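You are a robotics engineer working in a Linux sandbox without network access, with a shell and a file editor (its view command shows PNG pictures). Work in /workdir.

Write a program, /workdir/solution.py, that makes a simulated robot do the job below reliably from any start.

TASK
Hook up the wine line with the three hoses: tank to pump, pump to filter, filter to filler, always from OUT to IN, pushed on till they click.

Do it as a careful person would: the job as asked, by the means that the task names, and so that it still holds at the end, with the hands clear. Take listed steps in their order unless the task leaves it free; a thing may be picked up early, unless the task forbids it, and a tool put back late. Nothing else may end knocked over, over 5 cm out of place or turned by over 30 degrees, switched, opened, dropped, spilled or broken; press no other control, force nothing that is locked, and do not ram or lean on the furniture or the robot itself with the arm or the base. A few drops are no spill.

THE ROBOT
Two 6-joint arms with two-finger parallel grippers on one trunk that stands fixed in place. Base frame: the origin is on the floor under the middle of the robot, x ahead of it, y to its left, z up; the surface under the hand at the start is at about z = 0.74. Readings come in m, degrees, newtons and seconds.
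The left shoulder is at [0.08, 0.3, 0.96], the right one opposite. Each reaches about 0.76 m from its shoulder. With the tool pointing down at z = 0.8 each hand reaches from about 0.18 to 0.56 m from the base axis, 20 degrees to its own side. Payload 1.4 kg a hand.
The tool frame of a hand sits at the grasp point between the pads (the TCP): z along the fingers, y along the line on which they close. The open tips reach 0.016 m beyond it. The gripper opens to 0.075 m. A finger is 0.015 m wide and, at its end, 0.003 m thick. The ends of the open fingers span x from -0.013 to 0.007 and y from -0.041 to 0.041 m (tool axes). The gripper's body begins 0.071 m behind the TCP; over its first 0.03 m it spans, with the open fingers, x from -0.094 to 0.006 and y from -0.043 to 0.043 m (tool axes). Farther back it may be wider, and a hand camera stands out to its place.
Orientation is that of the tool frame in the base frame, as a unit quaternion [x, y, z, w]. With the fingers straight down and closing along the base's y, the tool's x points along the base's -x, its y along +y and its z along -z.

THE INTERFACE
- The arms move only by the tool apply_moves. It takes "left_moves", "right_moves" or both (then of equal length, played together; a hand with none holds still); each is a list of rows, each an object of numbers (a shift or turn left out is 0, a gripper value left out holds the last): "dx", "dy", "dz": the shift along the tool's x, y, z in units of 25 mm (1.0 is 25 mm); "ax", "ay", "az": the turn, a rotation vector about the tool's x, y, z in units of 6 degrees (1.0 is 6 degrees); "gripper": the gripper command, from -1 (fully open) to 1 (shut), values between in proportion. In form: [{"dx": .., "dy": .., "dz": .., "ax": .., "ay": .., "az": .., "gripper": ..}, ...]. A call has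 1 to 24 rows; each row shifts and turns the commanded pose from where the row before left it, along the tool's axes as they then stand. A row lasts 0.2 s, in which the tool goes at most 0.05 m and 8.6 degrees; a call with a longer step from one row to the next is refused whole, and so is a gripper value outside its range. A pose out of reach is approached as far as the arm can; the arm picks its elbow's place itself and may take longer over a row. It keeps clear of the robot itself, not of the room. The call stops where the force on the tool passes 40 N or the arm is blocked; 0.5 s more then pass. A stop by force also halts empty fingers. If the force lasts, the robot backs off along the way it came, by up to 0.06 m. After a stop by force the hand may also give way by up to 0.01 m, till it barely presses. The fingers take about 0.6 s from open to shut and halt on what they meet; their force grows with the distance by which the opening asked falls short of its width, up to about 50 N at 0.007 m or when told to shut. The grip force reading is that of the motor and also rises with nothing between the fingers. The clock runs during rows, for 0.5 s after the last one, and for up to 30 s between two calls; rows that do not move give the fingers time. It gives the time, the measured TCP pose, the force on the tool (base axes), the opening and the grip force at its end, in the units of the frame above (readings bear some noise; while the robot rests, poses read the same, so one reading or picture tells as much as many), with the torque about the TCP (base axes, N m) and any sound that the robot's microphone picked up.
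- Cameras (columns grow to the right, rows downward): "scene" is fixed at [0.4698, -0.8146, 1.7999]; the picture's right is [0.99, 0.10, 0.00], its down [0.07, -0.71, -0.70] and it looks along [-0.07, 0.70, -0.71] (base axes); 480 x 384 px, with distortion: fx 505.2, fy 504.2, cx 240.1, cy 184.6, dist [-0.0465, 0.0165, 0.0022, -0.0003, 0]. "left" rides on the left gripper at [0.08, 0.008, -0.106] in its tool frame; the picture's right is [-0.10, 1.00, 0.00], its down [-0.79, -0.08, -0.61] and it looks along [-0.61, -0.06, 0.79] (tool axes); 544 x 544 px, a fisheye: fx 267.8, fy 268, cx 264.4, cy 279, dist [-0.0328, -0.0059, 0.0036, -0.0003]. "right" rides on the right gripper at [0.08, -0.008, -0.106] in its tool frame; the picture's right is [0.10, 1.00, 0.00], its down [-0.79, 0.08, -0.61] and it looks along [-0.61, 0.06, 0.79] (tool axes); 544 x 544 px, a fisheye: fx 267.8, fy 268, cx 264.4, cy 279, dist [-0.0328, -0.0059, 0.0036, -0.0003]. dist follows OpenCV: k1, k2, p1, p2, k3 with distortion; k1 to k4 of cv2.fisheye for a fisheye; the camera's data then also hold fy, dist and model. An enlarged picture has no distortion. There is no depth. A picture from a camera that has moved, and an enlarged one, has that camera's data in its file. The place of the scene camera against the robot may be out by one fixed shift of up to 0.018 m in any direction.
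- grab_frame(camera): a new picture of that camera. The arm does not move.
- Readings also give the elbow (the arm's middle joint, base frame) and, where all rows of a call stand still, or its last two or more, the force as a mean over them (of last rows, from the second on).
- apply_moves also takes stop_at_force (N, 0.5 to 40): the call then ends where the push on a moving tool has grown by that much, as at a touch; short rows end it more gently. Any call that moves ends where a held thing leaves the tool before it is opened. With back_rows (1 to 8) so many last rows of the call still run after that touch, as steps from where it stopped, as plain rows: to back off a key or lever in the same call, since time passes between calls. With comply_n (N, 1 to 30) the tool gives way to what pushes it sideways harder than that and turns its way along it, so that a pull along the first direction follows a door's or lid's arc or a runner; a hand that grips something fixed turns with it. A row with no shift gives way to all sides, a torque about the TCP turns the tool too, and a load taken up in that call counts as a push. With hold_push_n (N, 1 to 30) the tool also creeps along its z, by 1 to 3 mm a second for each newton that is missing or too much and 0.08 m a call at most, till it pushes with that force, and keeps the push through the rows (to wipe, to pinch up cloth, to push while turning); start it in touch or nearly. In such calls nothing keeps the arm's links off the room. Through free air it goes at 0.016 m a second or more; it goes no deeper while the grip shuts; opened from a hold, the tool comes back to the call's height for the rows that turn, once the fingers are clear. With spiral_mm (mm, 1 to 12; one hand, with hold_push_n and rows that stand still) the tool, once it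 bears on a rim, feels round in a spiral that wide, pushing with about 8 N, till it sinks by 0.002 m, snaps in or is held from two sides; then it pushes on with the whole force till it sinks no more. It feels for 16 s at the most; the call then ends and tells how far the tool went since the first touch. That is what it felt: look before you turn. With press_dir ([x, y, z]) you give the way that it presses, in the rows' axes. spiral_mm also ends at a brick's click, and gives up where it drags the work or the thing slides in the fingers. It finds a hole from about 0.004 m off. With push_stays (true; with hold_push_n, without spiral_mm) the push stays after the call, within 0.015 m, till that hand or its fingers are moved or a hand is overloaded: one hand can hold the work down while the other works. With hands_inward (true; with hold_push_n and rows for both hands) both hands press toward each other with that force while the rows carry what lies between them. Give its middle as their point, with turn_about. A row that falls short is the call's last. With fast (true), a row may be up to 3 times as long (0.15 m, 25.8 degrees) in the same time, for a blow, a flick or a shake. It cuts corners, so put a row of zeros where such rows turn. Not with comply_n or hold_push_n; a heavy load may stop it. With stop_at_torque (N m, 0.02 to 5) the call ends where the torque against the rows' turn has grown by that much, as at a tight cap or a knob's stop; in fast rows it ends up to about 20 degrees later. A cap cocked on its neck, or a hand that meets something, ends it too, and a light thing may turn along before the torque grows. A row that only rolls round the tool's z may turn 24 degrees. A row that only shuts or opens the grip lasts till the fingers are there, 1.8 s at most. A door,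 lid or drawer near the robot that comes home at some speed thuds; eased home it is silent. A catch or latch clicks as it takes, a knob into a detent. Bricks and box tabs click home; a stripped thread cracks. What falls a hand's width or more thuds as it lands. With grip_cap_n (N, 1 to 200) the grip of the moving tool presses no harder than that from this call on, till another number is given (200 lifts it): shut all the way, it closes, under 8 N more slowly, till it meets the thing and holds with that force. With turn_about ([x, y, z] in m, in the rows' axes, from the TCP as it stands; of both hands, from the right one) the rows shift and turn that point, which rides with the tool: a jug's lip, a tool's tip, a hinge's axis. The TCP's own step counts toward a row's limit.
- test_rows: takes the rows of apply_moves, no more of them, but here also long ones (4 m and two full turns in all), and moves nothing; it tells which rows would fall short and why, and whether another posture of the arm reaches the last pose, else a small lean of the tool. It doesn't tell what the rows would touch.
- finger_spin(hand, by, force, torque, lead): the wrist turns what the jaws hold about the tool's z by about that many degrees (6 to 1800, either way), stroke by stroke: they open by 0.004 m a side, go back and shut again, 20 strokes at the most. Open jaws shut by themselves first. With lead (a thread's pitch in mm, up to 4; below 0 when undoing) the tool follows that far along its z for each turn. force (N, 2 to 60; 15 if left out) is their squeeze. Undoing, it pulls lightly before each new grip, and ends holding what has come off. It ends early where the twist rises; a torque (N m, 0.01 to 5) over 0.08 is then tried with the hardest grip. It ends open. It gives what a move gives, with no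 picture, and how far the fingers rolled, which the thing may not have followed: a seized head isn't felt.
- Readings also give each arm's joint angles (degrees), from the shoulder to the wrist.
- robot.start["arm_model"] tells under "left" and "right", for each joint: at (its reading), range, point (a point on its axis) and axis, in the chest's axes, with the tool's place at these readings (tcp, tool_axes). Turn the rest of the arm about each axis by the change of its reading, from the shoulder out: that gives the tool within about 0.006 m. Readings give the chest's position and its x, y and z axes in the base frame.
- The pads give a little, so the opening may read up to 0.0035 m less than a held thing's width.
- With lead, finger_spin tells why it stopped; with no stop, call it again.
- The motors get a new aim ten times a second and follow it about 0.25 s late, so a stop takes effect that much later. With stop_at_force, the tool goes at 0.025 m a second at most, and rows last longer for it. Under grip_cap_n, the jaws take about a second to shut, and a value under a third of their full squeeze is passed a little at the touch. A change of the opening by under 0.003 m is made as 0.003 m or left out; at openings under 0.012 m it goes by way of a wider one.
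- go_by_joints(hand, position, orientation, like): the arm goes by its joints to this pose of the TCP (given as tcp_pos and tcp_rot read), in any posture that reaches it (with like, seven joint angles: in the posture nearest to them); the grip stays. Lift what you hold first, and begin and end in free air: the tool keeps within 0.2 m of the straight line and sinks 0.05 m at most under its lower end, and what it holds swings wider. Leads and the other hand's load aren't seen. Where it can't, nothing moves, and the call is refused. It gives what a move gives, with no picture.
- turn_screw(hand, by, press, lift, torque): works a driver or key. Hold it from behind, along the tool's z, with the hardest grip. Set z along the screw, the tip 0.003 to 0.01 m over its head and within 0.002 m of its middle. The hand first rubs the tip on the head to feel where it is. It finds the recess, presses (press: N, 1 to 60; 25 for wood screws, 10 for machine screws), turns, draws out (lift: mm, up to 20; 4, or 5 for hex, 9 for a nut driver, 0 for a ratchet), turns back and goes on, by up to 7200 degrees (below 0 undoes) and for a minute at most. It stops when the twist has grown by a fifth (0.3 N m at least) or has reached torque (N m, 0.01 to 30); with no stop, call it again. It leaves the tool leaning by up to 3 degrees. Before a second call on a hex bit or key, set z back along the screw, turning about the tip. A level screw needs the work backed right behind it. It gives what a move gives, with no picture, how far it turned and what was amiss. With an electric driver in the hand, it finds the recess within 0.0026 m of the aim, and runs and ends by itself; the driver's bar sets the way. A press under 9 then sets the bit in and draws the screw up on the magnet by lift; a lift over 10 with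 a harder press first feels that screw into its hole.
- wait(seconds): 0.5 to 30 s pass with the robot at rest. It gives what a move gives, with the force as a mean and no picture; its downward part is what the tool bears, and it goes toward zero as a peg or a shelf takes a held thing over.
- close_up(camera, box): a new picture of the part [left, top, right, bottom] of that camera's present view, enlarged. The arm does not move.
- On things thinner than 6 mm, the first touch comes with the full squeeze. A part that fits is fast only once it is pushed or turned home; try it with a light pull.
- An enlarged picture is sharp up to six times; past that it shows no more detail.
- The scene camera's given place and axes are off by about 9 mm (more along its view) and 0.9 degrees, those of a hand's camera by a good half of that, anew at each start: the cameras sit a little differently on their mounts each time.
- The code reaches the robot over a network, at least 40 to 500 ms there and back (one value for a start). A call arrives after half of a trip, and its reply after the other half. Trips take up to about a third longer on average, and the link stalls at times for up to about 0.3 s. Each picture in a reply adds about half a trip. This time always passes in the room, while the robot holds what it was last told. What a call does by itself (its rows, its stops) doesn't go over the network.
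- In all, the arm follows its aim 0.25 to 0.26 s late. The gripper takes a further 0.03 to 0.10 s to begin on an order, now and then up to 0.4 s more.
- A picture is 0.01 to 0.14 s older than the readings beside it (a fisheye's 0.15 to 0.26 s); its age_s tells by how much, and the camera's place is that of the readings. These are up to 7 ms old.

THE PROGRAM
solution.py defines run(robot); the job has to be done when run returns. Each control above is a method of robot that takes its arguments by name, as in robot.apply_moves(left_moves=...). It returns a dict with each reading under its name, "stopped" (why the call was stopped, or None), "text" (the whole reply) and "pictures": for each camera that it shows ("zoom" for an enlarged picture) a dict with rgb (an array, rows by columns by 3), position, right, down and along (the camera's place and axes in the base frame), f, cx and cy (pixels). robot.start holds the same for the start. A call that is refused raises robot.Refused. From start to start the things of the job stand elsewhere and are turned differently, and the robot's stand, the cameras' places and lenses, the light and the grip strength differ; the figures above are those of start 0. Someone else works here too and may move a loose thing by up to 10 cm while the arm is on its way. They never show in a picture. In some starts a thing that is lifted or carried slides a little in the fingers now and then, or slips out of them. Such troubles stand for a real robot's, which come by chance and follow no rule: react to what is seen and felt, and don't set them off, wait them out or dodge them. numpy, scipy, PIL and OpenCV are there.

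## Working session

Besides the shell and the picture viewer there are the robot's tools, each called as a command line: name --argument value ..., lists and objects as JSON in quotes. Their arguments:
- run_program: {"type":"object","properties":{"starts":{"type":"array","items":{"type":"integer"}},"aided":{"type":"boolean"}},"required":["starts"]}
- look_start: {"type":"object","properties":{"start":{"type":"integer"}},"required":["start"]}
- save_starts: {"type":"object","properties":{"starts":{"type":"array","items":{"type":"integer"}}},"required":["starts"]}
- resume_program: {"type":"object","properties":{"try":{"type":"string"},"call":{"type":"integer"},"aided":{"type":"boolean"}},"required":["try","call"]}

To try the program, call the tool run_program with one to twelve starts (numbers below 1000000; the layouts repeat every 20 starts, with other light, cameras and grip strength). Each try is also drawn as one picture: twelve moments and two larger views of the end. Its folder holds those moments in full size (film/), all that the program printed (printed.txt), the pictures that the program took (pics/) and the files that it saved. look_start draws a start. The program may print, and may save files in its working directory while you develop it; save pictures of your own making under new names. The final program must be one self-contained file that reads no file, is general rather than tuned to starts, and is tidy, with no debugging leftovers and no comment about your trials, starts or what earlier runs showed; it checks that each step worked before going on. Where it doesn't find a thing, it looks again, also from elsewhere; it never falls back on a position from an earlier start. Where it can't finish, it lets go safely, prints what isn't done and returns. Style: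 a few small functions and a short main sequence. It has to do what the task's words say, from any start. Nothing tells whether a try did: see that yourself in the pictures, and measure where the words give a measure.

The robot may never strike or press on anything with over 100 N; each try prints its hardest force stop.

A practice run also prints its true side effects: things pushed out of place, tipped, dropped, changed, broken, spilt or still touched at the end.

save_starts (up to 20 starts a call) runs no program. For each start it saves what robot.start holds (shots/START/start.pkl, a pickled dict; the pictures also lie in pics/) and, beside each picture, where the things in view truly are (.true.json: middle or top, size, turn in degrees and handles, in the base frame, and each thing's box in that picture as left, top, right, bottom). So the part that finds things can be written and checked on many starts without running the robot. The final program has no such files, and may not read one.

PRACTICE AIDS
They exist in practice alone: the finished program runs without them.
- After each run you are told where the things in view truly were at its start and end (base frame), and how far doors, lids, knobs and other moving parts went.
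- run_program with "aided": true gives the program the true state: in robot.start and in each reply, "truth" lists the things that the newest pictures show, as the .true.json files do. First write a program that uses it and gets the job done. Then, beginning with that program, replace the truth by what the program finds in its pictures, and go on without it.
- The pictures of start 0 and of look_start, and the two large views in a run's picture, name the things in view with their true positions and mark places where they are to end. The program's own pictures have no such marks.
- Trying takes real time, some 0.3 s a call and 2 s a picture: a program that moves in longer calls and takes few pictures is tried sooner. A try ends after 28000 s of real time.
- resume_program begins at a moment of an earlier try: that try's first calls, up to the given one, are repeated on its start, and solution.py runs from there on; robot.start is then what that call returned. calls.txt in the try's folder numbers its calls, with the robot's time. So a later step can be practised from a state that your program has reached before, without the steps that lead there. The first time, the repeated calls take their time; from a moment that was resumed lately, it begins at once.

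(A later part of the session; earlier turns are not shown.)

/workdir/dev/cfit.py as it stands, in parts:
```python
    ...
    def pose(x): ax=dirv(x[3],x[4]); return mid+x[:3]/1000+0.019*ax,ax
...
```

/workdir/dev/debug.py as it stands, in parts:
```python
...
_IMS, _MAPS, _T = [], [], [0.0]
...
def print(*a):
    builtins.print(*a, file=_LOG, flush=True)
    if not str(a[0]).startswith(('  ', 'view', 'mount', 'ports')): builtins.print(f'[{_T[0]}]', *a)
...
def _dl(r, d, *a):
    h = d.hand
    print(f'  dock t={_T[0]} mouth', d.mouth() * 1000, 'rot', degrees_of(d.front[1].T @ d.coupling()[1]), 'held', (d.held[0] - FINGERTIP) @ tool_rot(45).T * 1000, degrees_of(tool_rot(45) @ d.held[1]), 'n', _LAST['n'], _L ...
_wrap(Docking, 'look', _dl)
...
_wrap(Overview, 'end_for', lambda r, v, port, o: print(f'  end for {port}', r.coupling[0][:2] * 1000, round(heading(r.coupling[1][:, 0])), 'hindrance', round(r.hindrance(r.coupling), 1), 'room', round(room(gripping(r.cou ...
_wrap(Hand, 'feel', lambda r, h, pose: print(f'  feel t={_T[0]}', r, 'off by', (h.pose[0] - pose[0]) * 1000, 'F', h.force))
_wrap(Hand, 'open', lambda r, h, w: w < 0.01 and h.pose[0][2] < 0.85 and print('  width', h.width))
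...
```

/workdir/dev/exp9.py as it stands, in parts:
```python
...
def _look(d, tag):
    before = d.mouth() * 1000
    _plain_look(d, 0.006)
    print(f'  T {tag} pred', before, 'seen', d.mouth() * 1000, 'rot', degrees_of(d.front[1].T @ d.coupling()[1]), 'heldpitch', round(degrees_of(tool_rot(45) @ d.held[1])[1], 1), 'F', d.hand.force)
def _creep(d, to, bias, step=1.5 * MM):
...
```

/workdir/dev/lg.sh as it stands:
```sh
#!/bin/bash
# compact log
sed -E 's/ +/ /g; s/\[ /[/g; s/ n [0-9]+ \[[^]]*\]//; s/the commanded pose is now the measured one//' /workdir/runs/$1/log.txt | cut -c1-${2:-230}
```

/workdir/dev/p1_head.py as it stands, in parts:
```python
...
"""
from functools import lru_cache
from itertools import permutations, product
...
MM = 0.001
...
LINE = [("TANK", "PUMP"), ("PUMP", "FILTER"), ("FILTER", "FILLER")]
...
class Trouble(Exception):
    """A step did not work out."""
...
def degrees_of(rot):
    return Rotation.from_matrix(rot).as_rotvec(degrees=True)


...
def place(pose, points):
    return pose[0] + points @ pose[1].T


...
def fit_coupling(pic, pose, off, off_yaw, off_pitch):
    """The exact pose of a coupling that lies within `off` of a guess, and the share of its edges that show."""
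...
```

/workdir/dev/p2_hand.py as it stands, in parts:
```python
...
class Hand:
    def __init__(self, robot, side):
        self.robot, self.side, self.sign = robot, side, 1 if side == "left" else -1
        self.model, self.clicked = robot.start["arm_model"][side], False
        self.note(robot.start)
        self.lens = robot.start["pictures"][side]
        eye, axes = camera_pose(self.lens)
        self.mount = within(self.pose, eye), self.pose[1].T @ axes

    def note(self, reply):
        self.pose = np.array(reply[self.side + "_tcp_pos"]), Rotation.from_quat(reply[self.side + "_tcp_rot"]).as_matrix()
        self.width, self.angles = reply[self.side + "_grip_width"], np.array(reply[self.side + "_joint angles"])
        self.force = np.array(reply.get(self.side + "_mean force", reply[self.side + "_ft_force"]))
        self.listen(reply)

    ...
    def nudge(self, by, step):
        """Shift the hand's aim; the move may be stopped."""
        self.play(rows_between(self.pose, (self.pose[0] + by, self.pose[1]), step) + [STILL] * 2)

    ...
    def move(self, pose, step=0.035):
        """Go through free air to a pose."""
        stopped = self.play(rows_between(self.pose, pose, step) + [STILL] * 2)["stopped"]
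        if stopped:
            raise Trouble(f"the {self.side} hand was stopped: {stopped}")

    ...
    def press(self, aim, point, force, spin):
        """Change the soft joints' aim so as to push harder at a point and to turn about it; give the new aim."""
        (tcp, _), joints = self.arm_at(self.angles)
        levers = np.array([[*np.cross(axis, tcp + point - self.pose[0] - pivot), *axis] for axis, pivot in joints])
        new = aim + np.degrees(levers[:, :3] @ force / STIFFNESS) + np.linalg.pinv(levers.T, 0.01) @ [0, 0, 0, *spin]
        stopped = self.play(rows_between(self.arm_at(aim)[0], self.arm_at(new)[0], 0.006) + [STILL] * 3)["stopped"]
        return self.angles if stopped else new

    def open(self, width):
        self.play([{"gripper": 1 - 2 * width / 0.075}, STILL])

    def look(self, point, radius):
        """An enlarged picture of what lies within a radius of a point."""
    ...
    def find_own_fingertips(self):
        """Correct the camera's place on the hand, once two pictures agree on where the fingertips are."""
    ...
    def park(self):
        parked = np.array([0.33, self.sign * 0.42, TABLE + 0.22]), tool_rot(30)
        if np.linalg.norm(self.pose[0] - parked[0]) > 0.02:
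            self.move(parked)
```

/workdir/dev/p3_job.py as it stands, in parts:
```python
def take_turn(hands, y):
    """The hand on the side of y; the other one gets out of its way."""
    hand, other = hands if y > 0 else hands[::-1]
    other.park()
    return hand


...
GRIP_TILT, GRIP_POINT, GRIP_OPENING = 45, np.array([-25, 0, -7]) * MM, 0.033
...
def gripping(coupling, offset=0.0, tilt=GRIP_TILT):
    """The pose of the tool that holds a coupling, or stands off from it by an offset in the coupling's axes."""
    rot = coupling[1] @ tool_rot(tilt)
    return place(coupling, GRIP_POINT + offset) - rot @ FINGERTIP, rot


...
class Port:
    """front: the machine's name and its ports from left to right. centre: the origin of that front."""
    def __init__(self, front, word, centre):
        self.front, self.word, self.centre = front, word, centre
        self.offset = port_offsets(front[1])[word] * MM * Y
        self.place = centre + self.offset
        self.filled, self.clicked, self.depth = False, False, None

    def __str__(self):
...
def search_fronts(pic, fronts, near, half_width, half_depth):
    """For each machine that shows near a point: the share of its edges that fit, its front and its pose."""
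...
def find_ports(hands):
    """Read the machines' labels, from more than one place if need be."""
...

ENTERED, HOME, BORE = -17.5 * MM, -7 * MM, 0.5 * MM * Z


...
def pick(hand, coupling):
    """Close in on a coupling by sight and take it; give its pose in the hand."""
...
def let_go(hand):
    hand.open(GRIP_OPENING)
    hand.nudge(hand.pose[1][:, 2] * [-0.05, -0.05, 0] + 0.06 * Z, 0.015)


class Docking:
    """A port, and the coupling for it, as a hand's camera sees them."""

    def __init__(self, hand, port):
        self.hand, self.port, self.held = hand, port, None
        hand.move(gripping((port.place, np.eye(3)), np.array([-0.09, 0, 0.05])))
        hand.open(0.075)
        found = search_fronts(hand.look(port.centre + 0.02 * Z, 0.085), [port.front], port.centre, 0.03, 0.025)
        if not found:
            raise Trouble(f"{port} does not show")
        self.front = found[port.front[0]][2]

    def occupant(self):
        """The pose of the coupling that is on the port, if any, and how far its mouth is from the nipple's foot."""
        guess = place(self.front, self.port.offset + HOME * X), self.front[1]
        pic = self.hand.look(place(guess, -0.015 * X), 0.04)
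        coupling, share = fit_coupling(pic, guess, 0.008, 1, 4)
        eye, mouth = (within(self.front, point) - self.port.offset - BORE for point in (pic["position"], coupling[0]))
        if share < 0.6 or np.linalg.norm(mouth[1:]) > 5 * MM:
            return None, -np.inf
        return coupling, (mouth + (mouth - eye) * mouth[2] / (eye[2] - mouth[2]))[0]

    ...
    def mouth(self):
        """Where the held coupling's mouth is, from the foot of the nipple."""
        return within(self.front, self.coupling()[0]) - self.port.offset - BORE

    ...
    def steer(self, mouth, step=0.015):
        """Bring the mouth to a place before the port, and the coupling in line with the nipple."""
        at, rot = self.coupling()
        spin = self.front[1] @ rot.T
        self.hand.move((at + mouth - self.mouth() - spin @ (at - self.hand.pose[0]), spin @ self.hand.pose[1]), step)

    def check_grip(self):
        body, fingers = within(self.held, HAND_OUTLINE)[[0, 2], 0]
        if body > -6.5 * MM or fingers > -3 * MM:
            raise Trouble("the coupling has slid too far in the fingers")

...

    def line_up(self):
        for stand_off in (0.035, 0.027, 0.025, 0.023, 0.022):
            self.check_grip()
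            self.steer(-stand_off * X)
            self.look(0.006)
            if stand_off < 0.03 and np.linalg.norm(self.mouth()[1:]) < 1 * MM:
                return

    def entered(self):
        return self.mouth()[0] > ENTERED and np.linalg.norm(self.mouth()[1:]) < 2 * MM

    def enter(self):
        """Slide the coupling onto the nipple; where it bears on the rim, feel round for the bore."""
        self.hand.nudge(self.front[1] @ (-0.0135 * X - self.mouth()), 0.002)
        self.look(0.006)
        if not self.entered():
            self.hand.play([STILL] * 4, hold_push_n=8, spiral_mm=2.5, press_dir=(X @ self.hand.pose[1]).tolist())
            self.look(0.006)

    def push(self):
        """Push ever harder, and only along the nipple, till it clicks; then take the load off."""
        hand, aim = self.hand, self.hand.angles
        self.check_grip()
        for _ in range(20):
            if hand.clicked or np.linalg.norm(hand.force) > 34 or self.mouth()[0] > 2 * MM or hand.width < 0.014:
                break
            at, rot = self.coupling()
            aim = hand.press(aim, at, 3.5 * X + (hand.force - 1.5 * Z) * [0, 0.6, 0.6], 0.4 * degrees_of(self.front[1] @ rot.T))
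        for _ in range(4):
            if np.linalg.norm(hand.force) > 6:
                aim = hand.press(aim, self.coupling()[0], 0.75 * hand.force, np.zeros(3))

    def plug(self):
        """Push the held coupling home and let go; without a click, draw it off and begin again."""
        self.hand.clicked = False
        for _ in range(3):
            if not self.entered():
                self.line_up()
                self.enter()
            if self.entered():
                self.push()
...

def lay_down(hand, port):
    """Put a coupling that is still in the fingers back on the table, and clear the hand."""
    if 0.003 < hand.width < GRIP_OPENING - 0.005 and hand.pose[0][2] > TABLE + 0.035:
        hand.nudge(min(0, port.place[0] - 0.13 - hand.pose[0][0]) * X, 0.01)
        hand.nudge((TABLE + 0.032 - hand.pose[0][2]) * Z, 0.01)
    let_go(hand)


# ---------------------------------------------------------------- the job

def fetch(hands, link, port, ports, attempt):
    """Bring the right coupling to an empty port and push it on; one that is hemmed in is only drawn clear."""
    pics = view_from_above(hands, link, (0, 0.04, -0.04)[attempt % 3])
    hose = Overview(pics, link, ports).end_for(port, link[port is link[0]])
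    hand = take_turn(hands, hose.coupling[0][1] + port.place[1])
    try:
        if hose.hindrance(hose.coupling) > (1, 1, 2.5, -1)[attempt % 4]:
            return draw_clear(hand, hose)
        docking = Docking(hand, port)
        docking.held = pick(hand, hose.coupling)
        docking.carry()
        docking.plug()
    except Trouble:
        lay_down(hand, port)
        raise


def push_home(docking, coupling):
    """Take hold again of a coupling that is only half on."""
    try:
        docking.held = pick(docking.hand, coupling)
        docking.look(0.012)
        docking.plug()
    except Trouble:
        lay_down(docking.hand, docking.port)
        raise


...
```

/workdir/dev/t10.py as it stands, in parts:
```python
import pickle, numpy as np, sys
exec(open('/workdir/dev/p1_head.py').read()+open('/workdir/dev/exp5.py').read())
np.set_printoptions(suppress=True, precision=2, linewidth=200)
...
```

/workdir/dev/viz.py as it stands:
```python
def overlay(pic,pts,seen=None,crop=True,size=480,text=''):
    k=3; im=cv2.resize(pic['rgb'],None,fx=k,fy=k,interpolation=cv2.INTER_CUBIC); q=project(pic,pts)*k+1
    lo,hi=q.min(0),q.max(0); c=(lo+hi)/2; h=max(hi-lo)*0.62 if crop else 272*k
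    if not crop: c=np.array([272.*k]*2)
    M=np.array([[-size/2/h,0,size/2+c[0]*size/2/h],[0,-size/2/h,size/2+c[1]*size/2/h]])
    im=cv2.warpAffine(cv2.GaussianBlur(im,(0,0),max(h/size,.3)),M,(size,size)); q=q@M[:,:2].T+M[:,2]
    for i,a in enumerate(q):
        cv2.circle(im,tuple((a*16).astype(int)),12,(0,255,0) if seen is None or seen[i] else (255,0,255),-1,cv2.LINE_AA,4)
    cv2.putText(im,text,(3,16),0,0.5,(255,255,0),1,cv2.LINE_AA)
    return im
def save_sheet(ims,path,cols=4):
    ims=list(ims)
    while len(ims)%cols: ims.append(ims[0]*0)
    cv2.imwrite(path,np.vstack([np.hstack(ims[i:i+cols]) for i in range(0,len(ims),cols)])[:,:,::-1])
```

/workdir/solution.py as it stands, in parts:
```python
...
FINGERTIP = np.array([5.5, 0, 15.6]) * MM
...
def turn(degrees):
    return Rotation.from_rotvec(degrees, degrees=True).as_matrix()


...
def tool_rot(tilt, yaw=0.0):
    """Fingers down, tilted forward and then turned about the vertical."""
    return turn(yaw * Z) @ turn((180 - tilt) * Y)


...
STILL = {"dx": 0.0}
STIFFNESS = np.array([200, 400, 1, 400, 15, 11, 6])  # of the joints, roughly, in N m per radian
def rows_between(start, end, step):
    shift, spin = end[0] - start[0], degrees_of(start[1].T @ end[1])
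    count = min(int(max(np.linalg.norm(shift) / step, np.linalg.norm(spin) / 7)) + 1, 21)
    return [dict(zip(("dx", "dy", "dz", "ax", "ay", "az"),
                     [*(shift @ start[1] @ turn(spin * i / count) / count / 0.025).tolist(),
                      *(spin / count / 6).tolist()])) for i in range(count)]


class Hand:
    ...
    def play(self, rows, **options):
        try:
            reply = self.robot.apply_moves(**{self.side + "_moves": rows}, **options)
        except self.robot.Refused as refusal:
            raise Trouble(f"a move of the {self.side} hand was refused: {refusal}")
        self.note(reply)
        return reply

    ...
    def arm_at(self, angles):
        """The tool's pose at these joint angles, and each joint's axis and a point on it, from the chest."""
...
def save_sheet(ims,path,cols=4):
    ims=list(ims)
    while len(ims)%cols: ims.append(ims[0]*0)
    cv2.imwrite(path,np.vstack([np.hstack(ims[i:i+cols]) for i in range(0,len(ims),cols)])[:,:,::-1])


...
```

```bash
cd /workdir; dev/lg.sh 022_start13 260 | grep "T ==\|T step\|T press\|T result\|occupant.*depth -[0-9]\|push" | sed 's/pred \[[^]]*\]//' | paste -sd' ' | sed 's/T ==/\n/g; s/ T / /g; s/heldpitch/hp/g'
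```

```text
 
 TANK OUT A 0.0  step  seen [-19.1 -0.4 -0.7] rot [-0. -1.9 -0.4] hp -2.1 F [-10.7 0.6 7.8]  press  seen [-15.9 -0. 0.2] rot [-0.3 -3.5 -0.3] hp -2.8 F [-3.5 -1.5 -3.9]  result A 0.0 True  
 TANK OUT B 0.0  step  seen [-16.5 -0.7 -0.7] rot [0.1 -4.3 0.9] hp -9.9 F [-3.6 1.3 1.1]  press  seen [0. 0.7 12.8] rot [0. -8.6 1.6] hp -9.9 F [-1.1 0.4 -0.7]  result B 0.0 False  
 TANK OUT A 1.0  push TANK OUT clicked=True [[-14,0,5],[-3,-2,-4],[-2,0,0],[-1,0,-1],[-14,1,4],[-14,0,1],[-19,0,0],[-13,-2,0],[-20,1,0],[-20,1,-1],[-22,0,-1],[-26,-2,-1],[-25,1,-8],[6,0,13],[3,0,3]]  occupant t=256.1 TANK OUT depth -9.2 share 0.90  
 PUMP IN A 0.0  step  seen [-17.5 0. 0.3] rot [-0.1 0.1 0.1] hp -0.1 F [-6. 4. 2.5]  press  seen [-15.6 -0. 0.2] rot [-0.1 -0.5 0.1] hp -0.2 F [-9.2 4.7 0.7]  result A 0.0 True  
 PUMP IN B 0.0  step  seen [-17.9 0.1 0.3] rot [-0.6 -0.4 0.5] hp -0.1 F [-4.7 3.1 2.2]  press  seen [-16. 0. 0.2] rot [-0.7 -0.7 0.5] hp -0.2 F [-6.2 0. 0.9]  result B 0.0 True  
 PUMP IN A 1.0  step  seen [-17.5 0.1 0.3] rot [-0.1 0.3 -0.3] hp -0.1 F [-5.2 3.7 2.2]  press  seen [-16.5 -0. 0.3] rot [-0. 0.2 -0.1] hp 0.1 F [-2.9 -2.5 -0.4]  result A 1.0 True  
 PUMP IN B 1.0  step  seen [-18.2 0.2 0.5] rot [-0.5 0.1 0.1] hp 1.6 F [-3.2 2.4 1.6]  press  seen [-16.4 0. 0.3] rot [-0.6 -0.4 0.4] hp 1.5 F [-7.5 2. -1.2]  result B 1.0 True  
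 PUMP IN A 2.0  step  seen [-17.3 -0.2 -0.4] rot [0.2 2.2 -0.2] hp 3.5 F [-4.5 3.4 1. ]  press  seen [-16.5 0.1 0.3] rot [-0.5 0.4 -0.1] hp 1.7 F [-6. 1.7 0.3]  result A 2.0 True  
 PUMP IN B 2.0  step  seen [-17.9 0. 0.3] rot [-0.3 -0.4 0.7] hp 1.8 F [-3.1 2.4 0.1]  press  seen [-16.2 0.1 0.3] rot [-0.4 -0.5 0.9] hp 1.8 F [-7.6 -0.7 0.7]  result B 2.0 True  push PUMP IN clicked=True [[-3,-5,1],[-9,5,1],[-1,-1,1],[-3,-3,1],[-6,0,1],[-5,3,2],[0,-2,-2],[-4,-3,1],[-3,-2,0],[-3,-1,1],[-7,2,-1],[0,-2,0],[0,-4,-2],[-6,2,0],[1,-3,1],[-5,1,1],[-8,-1,1],[0,0,0],[-6,-4,1],[-9,0,1],[-13,3,0],[-16,-2,-1],[-19,1,2],[-19,-3,-1  occupant t=492.2 PUMP IN depth -6.8 share 0.93  
 PUMP OUT A 0.0  step  seen [-18.2 0.4 0.1] rot [-0.1 -0.3 0.1] hp -0.4 F [-4.1 1.6 1.4]  press  seen [-15.7 -0.1 0.1] rot [-0.1 -0.4 0.1] hp -0.4 F [-8.8 0.3 1.5]  result A 0.0 True  
 PUMP OUT B 0.0  step  seen [-17.5 -0.1 0.1] rot [-0.5 -0.7 0.6] hp -0.5 F [-4.6 1.9 2.3]  press  seen [-15.7 -0.1 0.1] rot [-0.7 -1.2 0.8] hp -0.5 F [-5. -1.8 -0.7]  result B 0.0 True  
 PUMP OUT A 1.0  step  seen [-17.2 -0.1 0.1] rot [0.2 0.2 0.3] hp 4.2 F [-5.7 2. 2.8]  press  seen [-16.2 -0.1 0.1] rot [-0. -0.2 0.3] hp 4.2 F [-7.8 1.3 0.5]  result A 1.0 True  
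 PUMP OUT B 1.0  step  seen [-17.6 -0.1 0.1] rot [-0.3 -0.5 0.5] hp 4.2 F [-3.1 0.5 -0.1]  press  seen [-16.9 -0.1 0.1] rot [-0.8 -0.6 0.4] hp 4.2 F [-7.2 2.3 0.2]  result B 1.0 True  
 PUMP OUT A 2.0  step  seen [-18.8 -0.1 0.3] rot [-0.1 0.6 0. ] hp 4.8 F [-3.6 1.7 1.5]  press  seen [-16.5 -0.1 0.1] rot [-0.2 0.5 0.3] hp 4.8 F [-6.2 0.2 0.8]  result A 2.0 True  
 PUMP OUT B 2.0  step  seen [-18. -0.1 0.2] rot [-0.5 0.2 0.1] hp 5.0 F [-3.1 0.8 -1.3]  press  seen [-17.6 -0.1 0.2] rot [-0.7 0.4 -0.2] hp 5.0 F [-4.5 2.4 -1.8]  result B 2.0 False  push PUMP OUT clicked=True [[-6,0,0],[-9,0,2],[0,-2,-1],[-7,0,1],[-5,-2,-1],[-4,-2,0],[-8,1,1],[2,-2,0],[-2,-2,0],[-7,2,0],[-1,1,2],[-7,1,1],[-6,0,1],[0,-2,1],[-1,-3,-1],[-4,2,-2],[-8,0,-1],[-11,-1,0],[-15,1,1],[-15,-3,-1],[-20,1,2],[-22,2,1],[-20,-1,-3],[-20  occupant t=740.4 PUMP OUT depth -5.9 share 0.90  
 FILTER IN A 0.0  step  seen [-17.5 -0.1 0.4] rot [-0.1 0.1 -0. ] hp 0.3 F [-3.6 -1.1 1.4]  press  seen [-16.2 0.1 0.1] rot [-0.3 -0.3 -0.3] hp 0.3 F [-1.3 3.5 -1.2]  result A 0.0 True  
 FILTER IN B 0.0  step  seen [-17.7 -0.1 0.4] rot [0.5 -0.2 -0.3] hp 0.7 F [-2.9 -1.3 1.1]  press  seen [-15.4 0.1 0.1] rot [0.5 -0.6 -0.4] hp 0.5 F [-7. -1.4 0.8]  result B 0.0 True  
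 FILTER IN A 1.0  step  seen [-16.8 0.1 0.1] rot [-0. -0. -0.2] hp 0.4 F [-4.9 -1.8 2.7]  press  seen [-15.8 0.1 0.1] rot [0. -0.1 -0.1] hp 0.6 F [-7.8 -2.2 -1.1]  result A 1.0 True  
 FILTER IN B 1.0  step  seen [-19.7 -0.2 1.8] rot [0.5 -0.5 -0.8] hp 0.7 F [-4. -1.4 0.8]  press  seen [-18.3 -0.6 0.5] rot [0.2 -0.4 -0.9] hp 0.8 F [-7.1 0.7 0.2]  result B 1.0 False  
 FILTER IN A 2.0  step  seen [-19.2 0.4 1.8] rot [0. 0.6 0.1] hp 0.8 F [-4.5 -1.9 1.6]  press  seen [-18. 0. 0.9] rot [-0.3 0.4 -0. ] hp 0.6 F [-1.7 1.9 -1.5]  result A 2.0 False  
 FILTER IN B 2.0  step  seen [-17.9 0. 1.1] rot [0.4 -0.2 -0.5] hp 0.4 F [-3. -0.7 -0.3]  press  seen [-17. 0.1 0.2] rot [0.6 -0.1 -0.5] hp 0.5 F [-4.1 -2.1 -2.6]  result B 2.0 True  push FILTER IN clicked=True [[-4,-1,0],[-1,3,-1],[-4,0,1],[-7,-1,1],[1,2,-1],[-3,3,1],[-8,-2,-1],[-2,-1,1],[-4,-2,0],[-7,1,0],[0,1,0],[-3,2,-1],[-2,2,-1],[-2,2,1],[-4,-2,-3],[-9,2,3],[-7,0,-2],[-10,-1,-2],[-12,0,-1],[-16,0,0],[-12,4,-1],[-11,2,-3],[-19,-3,-2]  occupant t=985.8 FILTER IN depth -6.9 share 0.95  
 FILTER OUT A 0.0  step  seen [-18.2 -0. -0.6] rot [-0.1 0.3 0.1] hp -0.3 F [-8.9 -1.3 6.7]  press  seen [-16. 0.4 0. ] rot [0. -0.7 0.2] hp -0.4 F [-6.4 -0.3 -1.6]  result A 0.0 True  
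 FILTER OUT B 0.0  step  seen [-17.7 0.4 0.1] rot [0.4 -0.8 -0.8] hp -0.6 F [-3.8 -1.1 0.9]  press  seen [-16. 0.4 0. ] rot [0.3 -0.7 -0.7] hp -0.4 F [-3.6 1.7 -0.9]  result B 0.0 True  
 FILTER OUT A 1.0  step  seen [-18. 0.5 0.7] rot [0.3 -0.1 -0. ] hp 2.0 F [-3.7 -0.5 1.3]  press  seen [-17.6 0.4 0.1] rot [0. 0.1 -0.1] hp 2.2 F [-5. -1.3 -0.8]  result A 1.0 False  
 FILTER OUT B 1.0  step  seen [-17.5 0.4 0.1] rot [0.5 -0.4 -0.3] hp 3.0 F [-3.9 -0.4 1.5]  press  seen [-15.4 0.5 0. ] rot [0.4 -0.8 -0.3] hp 3.0 F [-7.5 -1.2 0.4]  result B 1.0 True  
 FILTER OUT A 2.0  step  seen [-18.3 -0.6 0.6] rot [0.2 0.4 0.1] hp 2.9 F [-4.2 -0.2 1.7]  press  seen [-16.9 0.4 0.1] rot [0.4 0.3 0.3] hp 3.1 F [-1.8 0.2 -1.6]  result A 2.0 True  
 FILTER OUT B 2.0  step  seen [-18. 0.4 0.4] rot [0.4 1.5 0.7] hp 7.4 F [-2.1 0. -1.7]  press  seen [-17.2 1.4 0.2] rot [0.5 1.1 1.2] hp 7.0 F [-2. 0.2 1.1]  result B 2.0 True
```

```bash
cd /workdir; ls runs/022_start13 | head -20; grep -n " 23[5-9]\.[0-9] \| 24[0-9]\.[0-9] " runs/022_start13/calls.txt | cut -c1-420 | head -20; head -3 runs/022_start13/calls.txt | cut -c1-300
```

```text
calls.txt
film
film.png
fits0.png
fits1.png
fits2.png
fits3.png
fits4.png
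fits5.png
fits6.png
log.txt
maps.png
pics
printed.txt
solution.py
view0.pkl
view1.pkl
view2.pkl
view3.pkl
view4.pkl
138:138 235.7 s apply_moves
139:139 237.5 s apply_moves
140:140 239.2 s apply_moves
141:141 240.9 s apply_moves
142:142 245.7 s apply_moves
143:143 248.9 s apply_moves
1 1.7 s apply_moves
2 3.0 s apply_moves
3 3.5 s close_up
```

```bash
cd /workdir; sed -n 122,150p runs/022_start13/calls.txt | paste -sd';'; cat dev/mkexp.py dev/resume_head.py; ls runs/022_start13/pics | head -80 | paste -sd' '
```

```text
122 208.5 s apply_moves;123 210.3 s apply_moves;124 211.7 s apply_moves;125 213.6 s apply_moves;126 213.9 s close_up;127 216.0 s apply_moves;128 216.3 s close_up;129 218.4 s apply_moves;130 218.7 s close_up;131 222.2 s apply_moves;132 222.5 s close_up;133 225.6 s apply_moves;134 227.8 s apply_moves;135 229.8 s apply_moves;136 231.8 s apply_moves;137 233.8 s apply_moves;138 235.7 s apply_moves;139 237.5 s apply_moves;140 239.2 s apply_moves;141 240.9 s apply_moves;142 245.7 s apply_moves;143 248.9 s apply_moves;144 250.3 s apply_moves;145 252.5 s apply_moves;146 254.2 s apply_moves;147 256.1 s apply_moves;148 256.4 s close_up;149 257.5 s close_up;150 260.5 s apply_moves
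import pickle,sys
A=pickle.load(open('/workdir/shots/1/start.pkl','rb'))['arm_model']
s=''.join(open('/workdir/dev/'+f).read() for f in 'p1_head.py p1b_tips.py p1c_map.py p2_hand.py p3_job.py viz.py debug.py resume_head.py'.split())
open('/workdir/solution.py','w').write(s+'\nARM='+repr(A)+'\n'+open('/workdir/dev/'+sys.argv[1]).read())

def restore(robot, side, mount, front, word, centre, seen, rot, held):
    start = dict(robot.start); start['pictures'] = robot.grab_frame(camera=side)['pictures']
    start['arm_model'] = ARM
    class R: pass
    r = R(); r.start = start; r.apply_moves = robot.apply_moves; r.close_up = robot.close_up
    h = Hand(r, side); h.mount = np.array(mount) * MM, h.mount[1]; h.dbg = robot.start
    d = Docking.__new__(Docking); d.hand, d.port = h, Port(front, word, np.array(centre) * MM)
    d.front = np.array(seen) * MM, turn(rot); d.held = FINGERTIP + np.array(held) * MM @ tool_rot(45), tool_rot(45).T
    d.look(0.012); return h, d
000_left.json 000_left.png 000_right.json 000_right.png 000_scene.json 000_scene.png 003_zoom.json 003_zoom.png 007_zoom.json 007_zoom.png 011_zoom.json 011_zoom.png 014_zoom.json 014_zoom.png 019_zoom.json 019_zoom.png 020_zoom.json 020_zoom.png 026_zoom.json 026_zoom.png 027_zoom.json 027_zoom.png 033_zoom.json 033_zoom.png 034_zoom.json 034_zoom.png 038_zoom.json 038_zoom.png 039_zoom.json 039_zoom.png 040_zoom.json 040_zoom.png 041_zoom.json 041_zoom.png 042_zoom.json 042_zoom.png 046_zoom.json 046_zoom.png 050_zoom.json 050_zoom.png 052_zoom.json 052_zoom.png 054_zoom.json 054_zoom.png 064_zoom.json 064_zoom.png 066_zoom.json 066_zoom.png 069_zoom.json 069_zoom.png 071_zoom.json 071_zoom.png 073_zoom.json 073_zoom.png 076_zoom.json 076_zoom.png 079_zoom.json 079_zoom.png 083_zoom.json 083_zoom.png 086_zoom.json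 086_zoom.png 090_zoom.json 090_zoom.png 099_zoom.json 099_zoom.png 102_zoom.json 102_zoom.png 106_zoom.json 106_zoom.png 108_zoom.json 108_zoom.png 110_zoom.json 110_zoom.png 113_zoom.json 113_zoom.png 115_zoom.json 115_zoom.png 123_zoom.json 123_zoom.png
```

```bash
cd /workdir; grep -h "snap" runs/021_start*/log.txt | cut -c1-150 | grep -v "stopped=None"; python3 - <<'EOF'
import re
p='/workdir/dev/p2_hand.py'; s=open(p).read()
s=s.replace('''        self.force = np.array(reply.get(self.side + "_mean force", reply[self.side + "_ft_force"]))
''','''        self.force = np.array(reply[self.side + "_ft_force"])
''')
open(p,'w').write(s)

p='/workdir/dev/p3_job.py'; s=open(p).read()
s=s.replace('''        self.filled, self.clicked, self.depth = False, False, None
''','''        self.filled, self.clicks = False, 0
''')
s=s.replace('''ENTERED, HOME, BORE = -17.5 * MM, -7 * MM, 0.5 * MM * Z
''','''ENTERED, HOME = -17.5 * MM, -6.5 * MM  # where the mouth is, from the foot of the nipple
BORE, LEAD = 0.5 * MM * Z, 1.1 * MM * Z  # the nipple's axis on the front, and how high over it to come in
LEVEL_VIEW, STEEP_VIEW = (np.array([-0.09, 0, 0.05]), GRIP_TILT), (np.array([-0.075, 0, 0.11]), 20)
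''')
a=s.index('    def __init__(self, hand, port):\n        self.hand, self.port, self.held'); b=s.index('    def occupant')
s=s[:a]+'''    def __init__(self, hand, port, offset, tilt):
        self.hand, self.port, self.held = hand, port, None
        for aside in (0, 0.025, -0.025):
            hand.move(gripping((port.place, np.eye(3)), offset + aside * Y, tilt))
            hand.open(0.075)
            found = search_fronts(hand.look(port.centre + 0.02 * Z, 0.085), [port.front], port.centre, 0.04, 0.025)
            if found:
                self.front = found[port.front[0]][2]
                return
        raise Trouble(f"{port} does not show")

'''+s[b:]
a=s.index('    def line_up(self):'); b=s.index('def lay_down')
s=s[:a]+'''    def line_up(self):
        """Bring the mouth to the nipple's tip and onto it, from a little above: the soft arm sinks as it pushes."""
        for stand_off in (0.035, 0.027, 0.025, 0.024, 0.023):
            self.check_grip()
            self.steer(LEAD - stand_off * X)
            self.look(0.006)
            if stand_off < 0.03 and np.linalg.norm((self.mouth() - LEAD)[1:]) < 1 * MM:
                break
        self.hand.nudge(self.front[1] @ (LEAD - 0.017 * X - self.mouth()), 0.002)

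    def entered(self):
        return self.mouth()[0] > ENTERED and np.linalg.norm(self.mouth()[1:]) < 2 * MM

    def push(self):
        """Push ever harder, and only along the nipple, till it clicks or proves to bear on the rim; then ease off."""
        hand, aim = self.hand, self.hand.angles
        for step in range(22):
            if hand.clicked or np.linalg.norm(hand.force) > 34 or self.mouth()[0] > 2 * MM or hand.width < 0.014:
                break
            if step == 3:
                self.look(0.006)
                if not self.entered():
                    break
            at, rot = self.coupling()
            aim = hand.press(aim, at, 3.5 * X + (hand.force - 1.5 * Z) * [0, 0.6, 0.6], 0.4 * degrees_of(self.front[1] @ rot.T))
        for _ in range(4):
            if hand.force[0] < -7:
                aim = hand.press(aim, self.coupling()[0], 0.6 * hand.force, np.zeros(3))

    def plug(self):
        """Push the held coupling home and let go; without a click, draw it off and begin again."""
        self.hand.clicked = False
        for _ in range(4):
            if not self.entered():
                self.line_up()
            self.check_grip()
            self.push()
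            if self.hand.clicked:
                self.port.filled, self.port.clicks = True, self.port.clicks + 1
                return let_go(self.hand)
            self.hand.nudge(self.front[1] @ X * (-0.036 - self.mouth()[0]), 0.003)
            self.look(0.008)
        raise Trouble("no click")


'''+s[b:]
s=s.replace('''        docking = Docking(hand, port)
        docking.held = pick(hand, hose.coupling)''','''        docking = Docking(hand, port, *LEVEL_VIEW)
        docking.held = pick(hand, hose.coupling)''')
a=s.index('def push_home'); 
s=s[:a]+'''def push_home(hand, port):
    """Take hold again of a coupling that is only half on."""
    docking = Docking(hand, port, *LEVEL_VIEW)
    try:
        docking.held = pick(hand, docking.occupant()[0] or docking.seat())
        docking.look(0.012)
        docking.plug()
    except Trouble:
        lay_down(hand, port)
        raise


def hook_up(hands, link, port, ports):
    """Work at a port till its coupling has clicked and is seen to sit home; tell whether it did from the first."""
    for attempt in range(ATTEMPTS + 1):
        try:
            hand = take_turn(hands, port.place[1])
            coupling, depth = Docking(hand, port, *STEEP_VIEW).occupant()
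            port.filled &= bool(depth > HOME - (1 + port.clicks) * MM)
            if port.filled:
                return attempt == 0
            if attempt < ATTEMPTS:
                push_home(hand, port) if coupling else fetch(hands, link, port, ports, attempt)
        except Trouble as trouble:
            print(f"{port}: {trouble}")
    raise Trouble(f"{port} could not be hooked up")


def run(robot):
    hands, ports = (Hand(robot, "left"), Hand(robot, "right")), {}
    try:
        for hand in hands:
            hand.find_own_fingertips()
        ports = find_ports(hands)
        links = [(ports[source, "OUT"], ports[sink, "IN"]) for source, sink in LINE]
        if not any(all([hook_up(hands, link, port, ports.values()) for link in links for port in link]) for _ in range(4)):
            raise Trouble("couplings keep coming loose")
        print("The line is hooked up.")
    except Trouble as trouble:
        print(f"Not done: {trouble}. Open ports:", [str(port) for port in ports.values() if not port.filled] if ports else "all")
    for hand in hands:
        with suppress(Trouble):
            hand.park()
'''
s=s.replace('''# ---------------------------------------------------------------- the job
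''','''# ---------------------------------------------------------------- the job

ATTEMPTS = 14

''')
s=s.replace('''    def occupant(self):
        """The pose of the coupling that is on the port, if any, and how far its mouth is from the nipple's foot."""
        guess = place(self.front, self.port.offset + HOME * X), self.front[1]
        pic = self.hand.look(place(guess, -0.015 * X), 0.04)
        coupling, share = fit_coupling(pic, guess, 0.008, 1, 4)
''','''    def seat(self):
        """The pose of a coupling that is pushed home."""
        return place(self.front, self.port.offset + BORE + HOME * X), self.front[1]

    def occupant(self):
        """The pose of the coupling that is on the port, if any, and how far its mouth is from the nipple's foot."""
        pic = self.hand.look(place(self.seat(), -0.015 * X), 0.04)
        coupling, share = fit_coupling(pic, self.seat(), 0.0088, 1, 4)
''')
open(p,'w').write(s)
p='/workdir/dev/p1_head.py'; s=open(p).read()
s=s.replace('from functools import lru_cache','from contextlib import suppress\nfrom functools import lru_cache')
open(p,'w').write(s)
p='/workdir/dev/debug.py'; s=open(p).read()
s=s.replace("""'F', np.array(h.dbg.get(h.side + '_mean force') or h.dbg[h.side + '_ft_force']))""","""'F', h.force)""")
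open(p,'w').write(s)
EOF
cat > dev/exp10.py <<'EOF'
def run(robot):
    start = dict(robot.start); start['pictures'] = robot.grab_frame(camera='left')['pictures']; start['arm_model'] = ARM
    class R: pass
    r = R(); r.start = start; r.apply_moves = robot.apply_moves; r.close_up = robot.close_up; r.Refused = robot.Refused
    h = Hand(r, 'left'); h.mount = np.array([80.3, 4.5, -107.9]) * MM, h.mount[1]; h.dbg = robot.start
    port = Port(('TANK', ('OUT',)), 'OUT', np.array([0.515, 0.273, 0.79]))
    def insp():
        for off, tilt in (STEEP_VIEW, LEVEL_VIEW, (np.array([-0.075, 0.02, 0.11]), 20), (np.array([-0.085, 0, 0.16]), 10), STEEP_VIEW):
            d = Docking(h, port, off, tilt); c, depth = d.occupant(); print('view', off * 1000, tilt, round(depth * 1000, 1))
    insp()
    push_home(h, port)
    insp()
    save_sheet(_IMS[:40], 'fits0.png', 8)
EOF
python3 dev/mkexp.py exp10.py; cd /tmp; python3 -c "exec(open('/workdir/solution.py').read())"
```

```text
  ! t=368.3 left stopped=stopped in row 6 (left hand): the arm was blocked; the commanded pose is now the measured one heard=snap F=[4.3, -0.4, -4.5]
```

resume_program --try "022_start13" --call 149

```text
start 13: the program crashed; ended at 398 s after 90 calls; force stops 3, the hardest at 49 N; side effects: none; picture: runs/023_start13/film.png
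truly, at the start (base frame, m): wine hose middle [0.28, 0.11, 0.745]; hose coupling middle [0.343, 0.235, 0.749], turned -64.0 degrees; hose coupling middle [0.417, 0.082, 0.749], turned -64.0 degrees; wine hose middle [0.294, -0.093, 0.745]; hose coupling middle [0.373, 0.023, 0.749], turned -72.0 degrees; hose coupling middle [0.426, -0.139, 0.749], turned -72.0 degrees; wine hose middle [0.253, -0.318, 0.744]; hose coupling middle [0.33, -0.202, 0.749], turned -71.0 degrees; hose coupling middle [0.386, -0.362, 0.749], turned -71.0 degrees
truly, at the end (base frame, m): wine hose middle [0.346, 0.199, 0.755]; hose coupling middle [0.484, 0.27, 0.789], turned -91.0 degrees; hose coupling middle [0.419, 0.083, 0.749], turned -102.0 degrees; wine hose middle [0.294, -0.093, 0.745]; hose coupling middle [0.373, 0.023, 0.749], turned -72.0 degrees; hose coupling middle [0.426, -0.139, 0.749], turned -72.0 degrees; wine hose middle [0.253, -0.318, 0.744]; hose coupling middle [0.33, -0.202, 0.749], turned -71.0 degrees; hose coupling middle [0.386, -0.362, 0.749], turned -71.0 degrees
Traceback (most recent call last):
  File "solution.py", line 1116, in run
    push_home(h, port)
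    ~~~~~~~~~^^^^^^^^^
  File "solution.py", line 973, in push_home
    docking.plug()
    ~~~~~~~~~~~~^^
  File "solution.py", line 926, in plug
    self.line_up()
    ~~~~~~~~~~~~^^
  File "solution.py", line 896, in line_up
    self.steer(LEAD - stand_off * X)
    ~~~~~~~~~~^^^^^^^^^^^^^^^^^^^^^^
  File "solution.py", line 877, in steer
    self.hand.move((at + mouth - self.mouth() - spin @ (at - self.hand.pose[0]), spin @ self.hand.pose[1]), step)
    ~~~~~~~~~~~~~~^^^^^^^^^^^^^^^^^^^^^^^^^^^^^^^^^^^^^^^^^^^^^^^^^^^^^^^^^^^^^^^^^^^^^^^^^^^^^^^^^^^^^^^^^^^^^^^
  File "solution.py", line 544, in move
    raise Trouble(f"the {self.side} hand was stopped: {stopped}")
<run_path>.Trouble: the left hand was stopped: stopped in row 3 (left hand): the force on the tool passed its limit at 49 N (the readings are from after the stop); the commanded pose is now the measured one
```

```bash
cd /workdir; dev/lg.sh 023_start13 260 | grep -v "^ fronts"
```

```text
 coupling t=261.4 [494.6 275.9 780.3] [0.1 2.9 3.4] moved [-3.3 0.1 0.8] 0.92
 occupant t=261.4 TANK OUT depth -9.3 share 0.92
view [-75. 0. 110.] 20 -9.3
 coupling t=266.2 [501.1 273.5 774.3] [-1. 2.8 2.8] moved [-3. -0. 0.3] 0.91
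 occupant t=266.2 TANK OUT depth -9.2 share 0.91
view [-90. 0. 50.] 45 -9.2
 coupling t=270.8 [495.5 275. 780.3] [-0. 3.1 3.3] moved [-3.5 -0. 0.8] 0.93
 occupant t=270.8 TANK OUT depth -9.4 share 0.93
view [-75. 20. 110.] 20 -9.4
 coupling t=275.1 [491.7 276.9 781.6] [0.7 2.6 3.2] moved [-2.7 0.1 0.3] 0.91
 occupant t=275.1 TANK OUT depth -9.1 share 0.91
view [-85. 0. 160.] 10 -9.1
 coupling t=279.2 [494.8 275. 780.9] [0.3 2.9 3.2] moved [-3.4 0.1 0.9] 0.91
 occupant t=279.2 TANK OUT depth -9.2 share 0.91
view [-75. 0. 110.] 20 -9.2
 coupling t=283.7 [500.8 273.5 774.4] [-1.1 3. 2.7] moved [-3.4 -0.1 0.3] 0.92
 occupant t=283.7 TANK OUT depth -9.6 share 0.92
 coupling t=288.5 [500.1 271.9 778.1] [-1.1 2.7 3.1] moved [-0.7 -1.7 3.6] 0.91
 coupling t=291.1 [502.1 270.9 778.4] [-1.1 2.8 2.9] moved [2.1 -1. 0.3] 0.91
 coupling t=293.1 [502.8 271.6 778. ] [-1.1 2.8 2.9] moved [0.7 0.7 -0.4] 0.9
 feel t=297.5 False off by [-0.8 -1.2 -0.7] F [-2. 0.5 1.2]
 width 0.0167
 dock t=298.9 mouth [-10. 0. -0.] rot [-0. 0.2 0.4] held [26.3 0.5 7.5] [0. 0.2 0.2] 0.76 F [-4.4 0.7 2.2]
 dock t=305.6 mouth [-8.5 -0. -0.1] rot [-0.2 -0.8 0.1] held [27.4 0. 7.4] [0. -0.4 0.1] 0.77 F [-5.5 0. 1. ]
 ! t=324.4 left stopped=stopped in row 6 (left hand): the arm was blocked;  heard=None F=[1.1, -0.6, 0.8]
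 ! t=341.9 left stopped=stopped in row 4 (left hand): the arm was blocked;  heard=None F=[1.8, -1.3, 1.6]
 push TANK OUT clicked=False [[-2,0,-2],[-5,-1,-2],[-6,0,1],[-12,0,-1],[-13,0,0],[-20,2,2],[-16,-2,-2],[-18,1,0],[-25,-1,-4],[-23,-1,-4],[-24,1,-5],[-20,-1,2],[1,-1,1],[-4,-1,-1],[-7,0,1],[-7,0,1],[-8,0,1],[-19,2,4],[-21,1,-1],[-18,-1,1],[-26,0,0],[2,-1,2]]
 ! t=344.2 left stopped=stopped in row 8 (left hand): the force on the tool passed its limit at 40 N (the readings are from after the stop);  heard=None F=[-1.1, 0.9, -4.8]
 dock t=344.2 mouth [-7.3 0. -0.7] rot [-0.7 6. -0.3] held [27.8 0.1 2.1] [0. 8.3 0. ] 0.7 F [-1.1 0.9 -4.8]
 dock t=350.1 mouth [-7.8 0.3 0.6] rot [-0.5 1. 0.1] held [27.9 0.3 2.2] [0. 7.9 0.2] 0.65 F [9.2 0. -4.5]
 ! t=376.3 left stopped=stopped in row 6 (left hand): the arm was blocked;  heard=None F=[1.9, 0.1, 1.1]
 push TANK OUT clicked=False [[7,0,-5],[8,-1,-5],[9,0,-4],[6,0,-1],[5,0,-4],[2,1,-1],[-8,0,3],[-11,0,5],[-10,-1,-2],[-16,-1,-1],[-19,1,-2],[-18,2,-4],[-22,-1,-1],[-20,-1,4],[-25,0,-1],[-23,-1,2],[2,0,1],[-4,1,0],[-4,0,1],[-3,1,-3],[-14,1,-1],[-12,-3,2],[-8,0,3
 ! t=391.6 left stopped=stopped in row 6 (left hand): the force on the tool passed its limit at 40 N (the readings are from after the stop);  heard=None F=[1.8, 0.6, -3.6]
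 dock t=391.6 mouth [-6.1 -0.1 2.5] rot [-0.5 0.1 -0.7] held [29.9 0. -0.1] [0. 9.9 -0.2] 0.52 F [1.8 0.6 -3.6]
 ! t=394.1 left stopped=stopped in row 3 (left hand): the force on the tool passed its limit at 49 N (the readings are from after the stop);  heard=None F=[-16.8, 1.2, 12.6]
```

View /workdir/runs/023_start13/film.png

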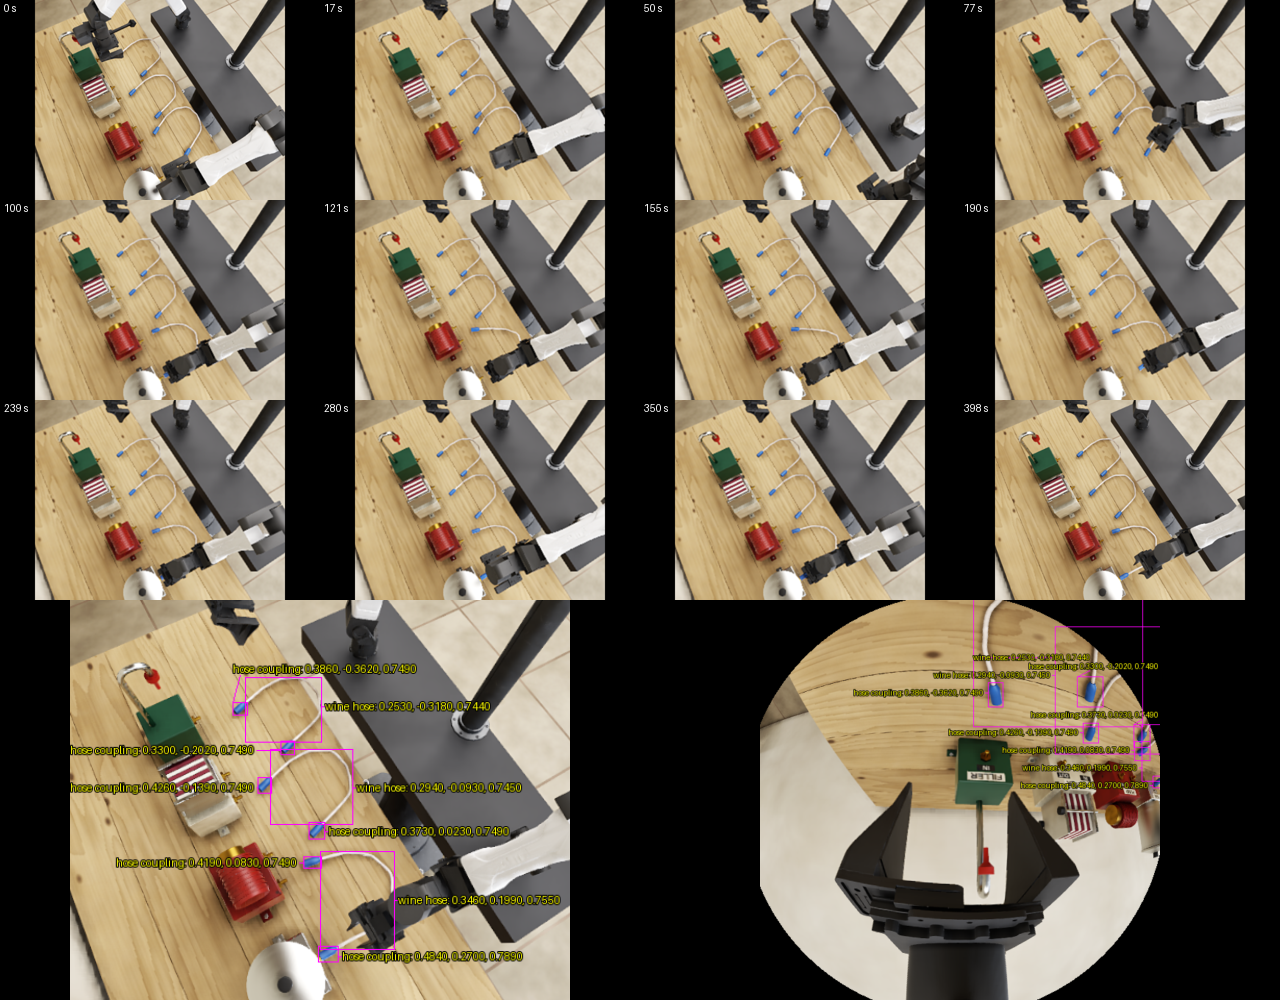

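```bash
cd /workdir; cat > dev/exp11.py <<'EOF'
def run(robot):
    start = dict(robot.start); start['pictures'] = robot.grab_frame(camera='left')['pictures']; start['arm_model'] = ARM
    class R: pass
    r = R(); r.start = start; r.apply_moves = robot.apply_moves; r.close_up = robot.close_up; r.Refused = robot.Refused
    h = Hand(r, 'left'); h.mount = np.array([80.3, 4.5, -107.9]) * MM, h.mount[1]; h.dbg = robot.start
    port = Port(('TANK', ('OUT',)), 'OUT', np.array([0.515, 0.273, 0.79]))
    def truth():
        t = robot.grab_frame(camera='left').get('truth')
        return [x for x in t if 'coupling' in str(x.get('name')) and abs(x['middle'][1] - 0.27) < 0.02][0]['middle'] if t else None
    print('keys', list(robot.start.keys()))
    t = robot.grab_frame(camera='left').get('truth'); print(str(t)[:600])
    d = Docking.__new__(Docking); d.hand, d.port = h, port
    d.front = np.array([507.5, 273.5, 773.6]) * MM, turn([-1.0, 2.8, 2.8]); d.held = FINGERTIP + np.array([23.3, 0, 6.5]) * MM @ tool_rot(45), tool_rot(45).T
    d.look(0.012); d.look(0.006)
    def ramp(sign, n, fz=1.5, still=3, after=99):
        aim = h.angles; h.clicked = False
        for i in range(n):
            at, rot = d.coupling()
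            (tcp, _), joints = h.arm_at(h.angles)
            levers = np.array([[*np.cross(axis, tcp + at - h.pose[0] - pivot), *axis] for axis, pivot in joints])
            force = sign * 3.5 * X + (h.force - fz * Z * min(1, (i + 1) / 8)) * [0, 0.6, 0.6]
            new = aim + np.degrees(levers[:, :3] @ force / STIFFNESS) + np.linalg.pinv(levers.T, 0.01) @ [0, 0, 0, *(0.4 * degrees_of(d.front[1] @ rot.T))]
            rep = h.play(rows_between(h.arm_at(aim)[0], h.arm_at(new)[0], 0.006) + [STILL] * still)
            a, m = h.arm_at(new)[0], h.arm_at(h.angles)[0]
            try: tr = truth()
            except Exception as e: tr = repr(e)
            print('  R', i, 'F', h.force, 'mouth', d.mouth() * 1000, 'off', (a[0] - m[0]) * 1000, degrees_of(a[1] @ m[1].T), 'dq', (new - h.angles)[[0, 1, 3, 4, 5, 6]], tr, h.clicked, (rep['stopped'] or '')[:60])
            aim = h.angles if rep['stopped'] else new
            if rep['stopped'] or np.linalg.norm(h.force) > 35 or d.mouth()[0] < -0.016 and sign < 0: break
        for _ in range(4):
            if sign * h.force[0] < -7: aim = h.press(aim, d.coupling()[0], 0.6 * h.force, np.zeros(3))
        d.look(0.006); print('  unloaded', h.force, truth())
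    print('push'); ramp(1, 20)
    print('push no still'); ramp(1, 20, still=0)
    print('push down'); ramp(1, 20, fz=9)
    print('pull'); ramp(-1, 16)
    print('push'); ramp(1, 20, still=0)
    let_go(h)
    print('depth', Docking(h, port, *STEEP_VIEW).occupant()[1], truth())
EOF
python3 dev/mkexp.py exp11.py; cd /tmp; python3 -c "exec(open('/workdir/solution.py').read())"; python3 -c "
import json,glob
f=sorted(glob.glob('/workdir/shots/1/pics/*left*.true.json'))[0]; print(open(f).read()[:500])"
```

```text
{"time_s": 0.0, "things": [{"name": "wine hose", "centre": [0.315, 0.252, 0.745], "corners": [[0.278, 0.312, 0.743], [0.274, 0.192, 0.743], [0.4, 0.158, 0.749], [0.415, 0.328, 0.749]], "top_z": 0.749, "box": [115, 53, 304, 223]}, {"name": "hose coupling", "centre": [0.433, 0.326, 0.749], "size": [0.018, 0.018, 0.038], "yaw": -95.0, "tilt": 90, "foot_top_z": [0.74, 0.758], "box": [291, 203, 310, 243]}, {"name": "hose coupling", "centre": [0.418, 0.157, 0.749], "size": [0.018, 0.018, 0.038], "yaw"
```

```bash
cd /workdir; sed -i "s/x\['middle'\]\[1\] - 0.27) < 0.02\]\[0\]\['middle'\]/x['centre'][1] - 0.27) < 0.02][0]['centre'][0]/; s/^    print('keys'.*//; s/; print(str(t)\[:600\])//" dev/exp11.py; python3 dev/mkexp.py exp11.py; cd /tmp; python3 -c "exec(open('/workdir/solution.py').read())"
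```

```text
(no output)
```

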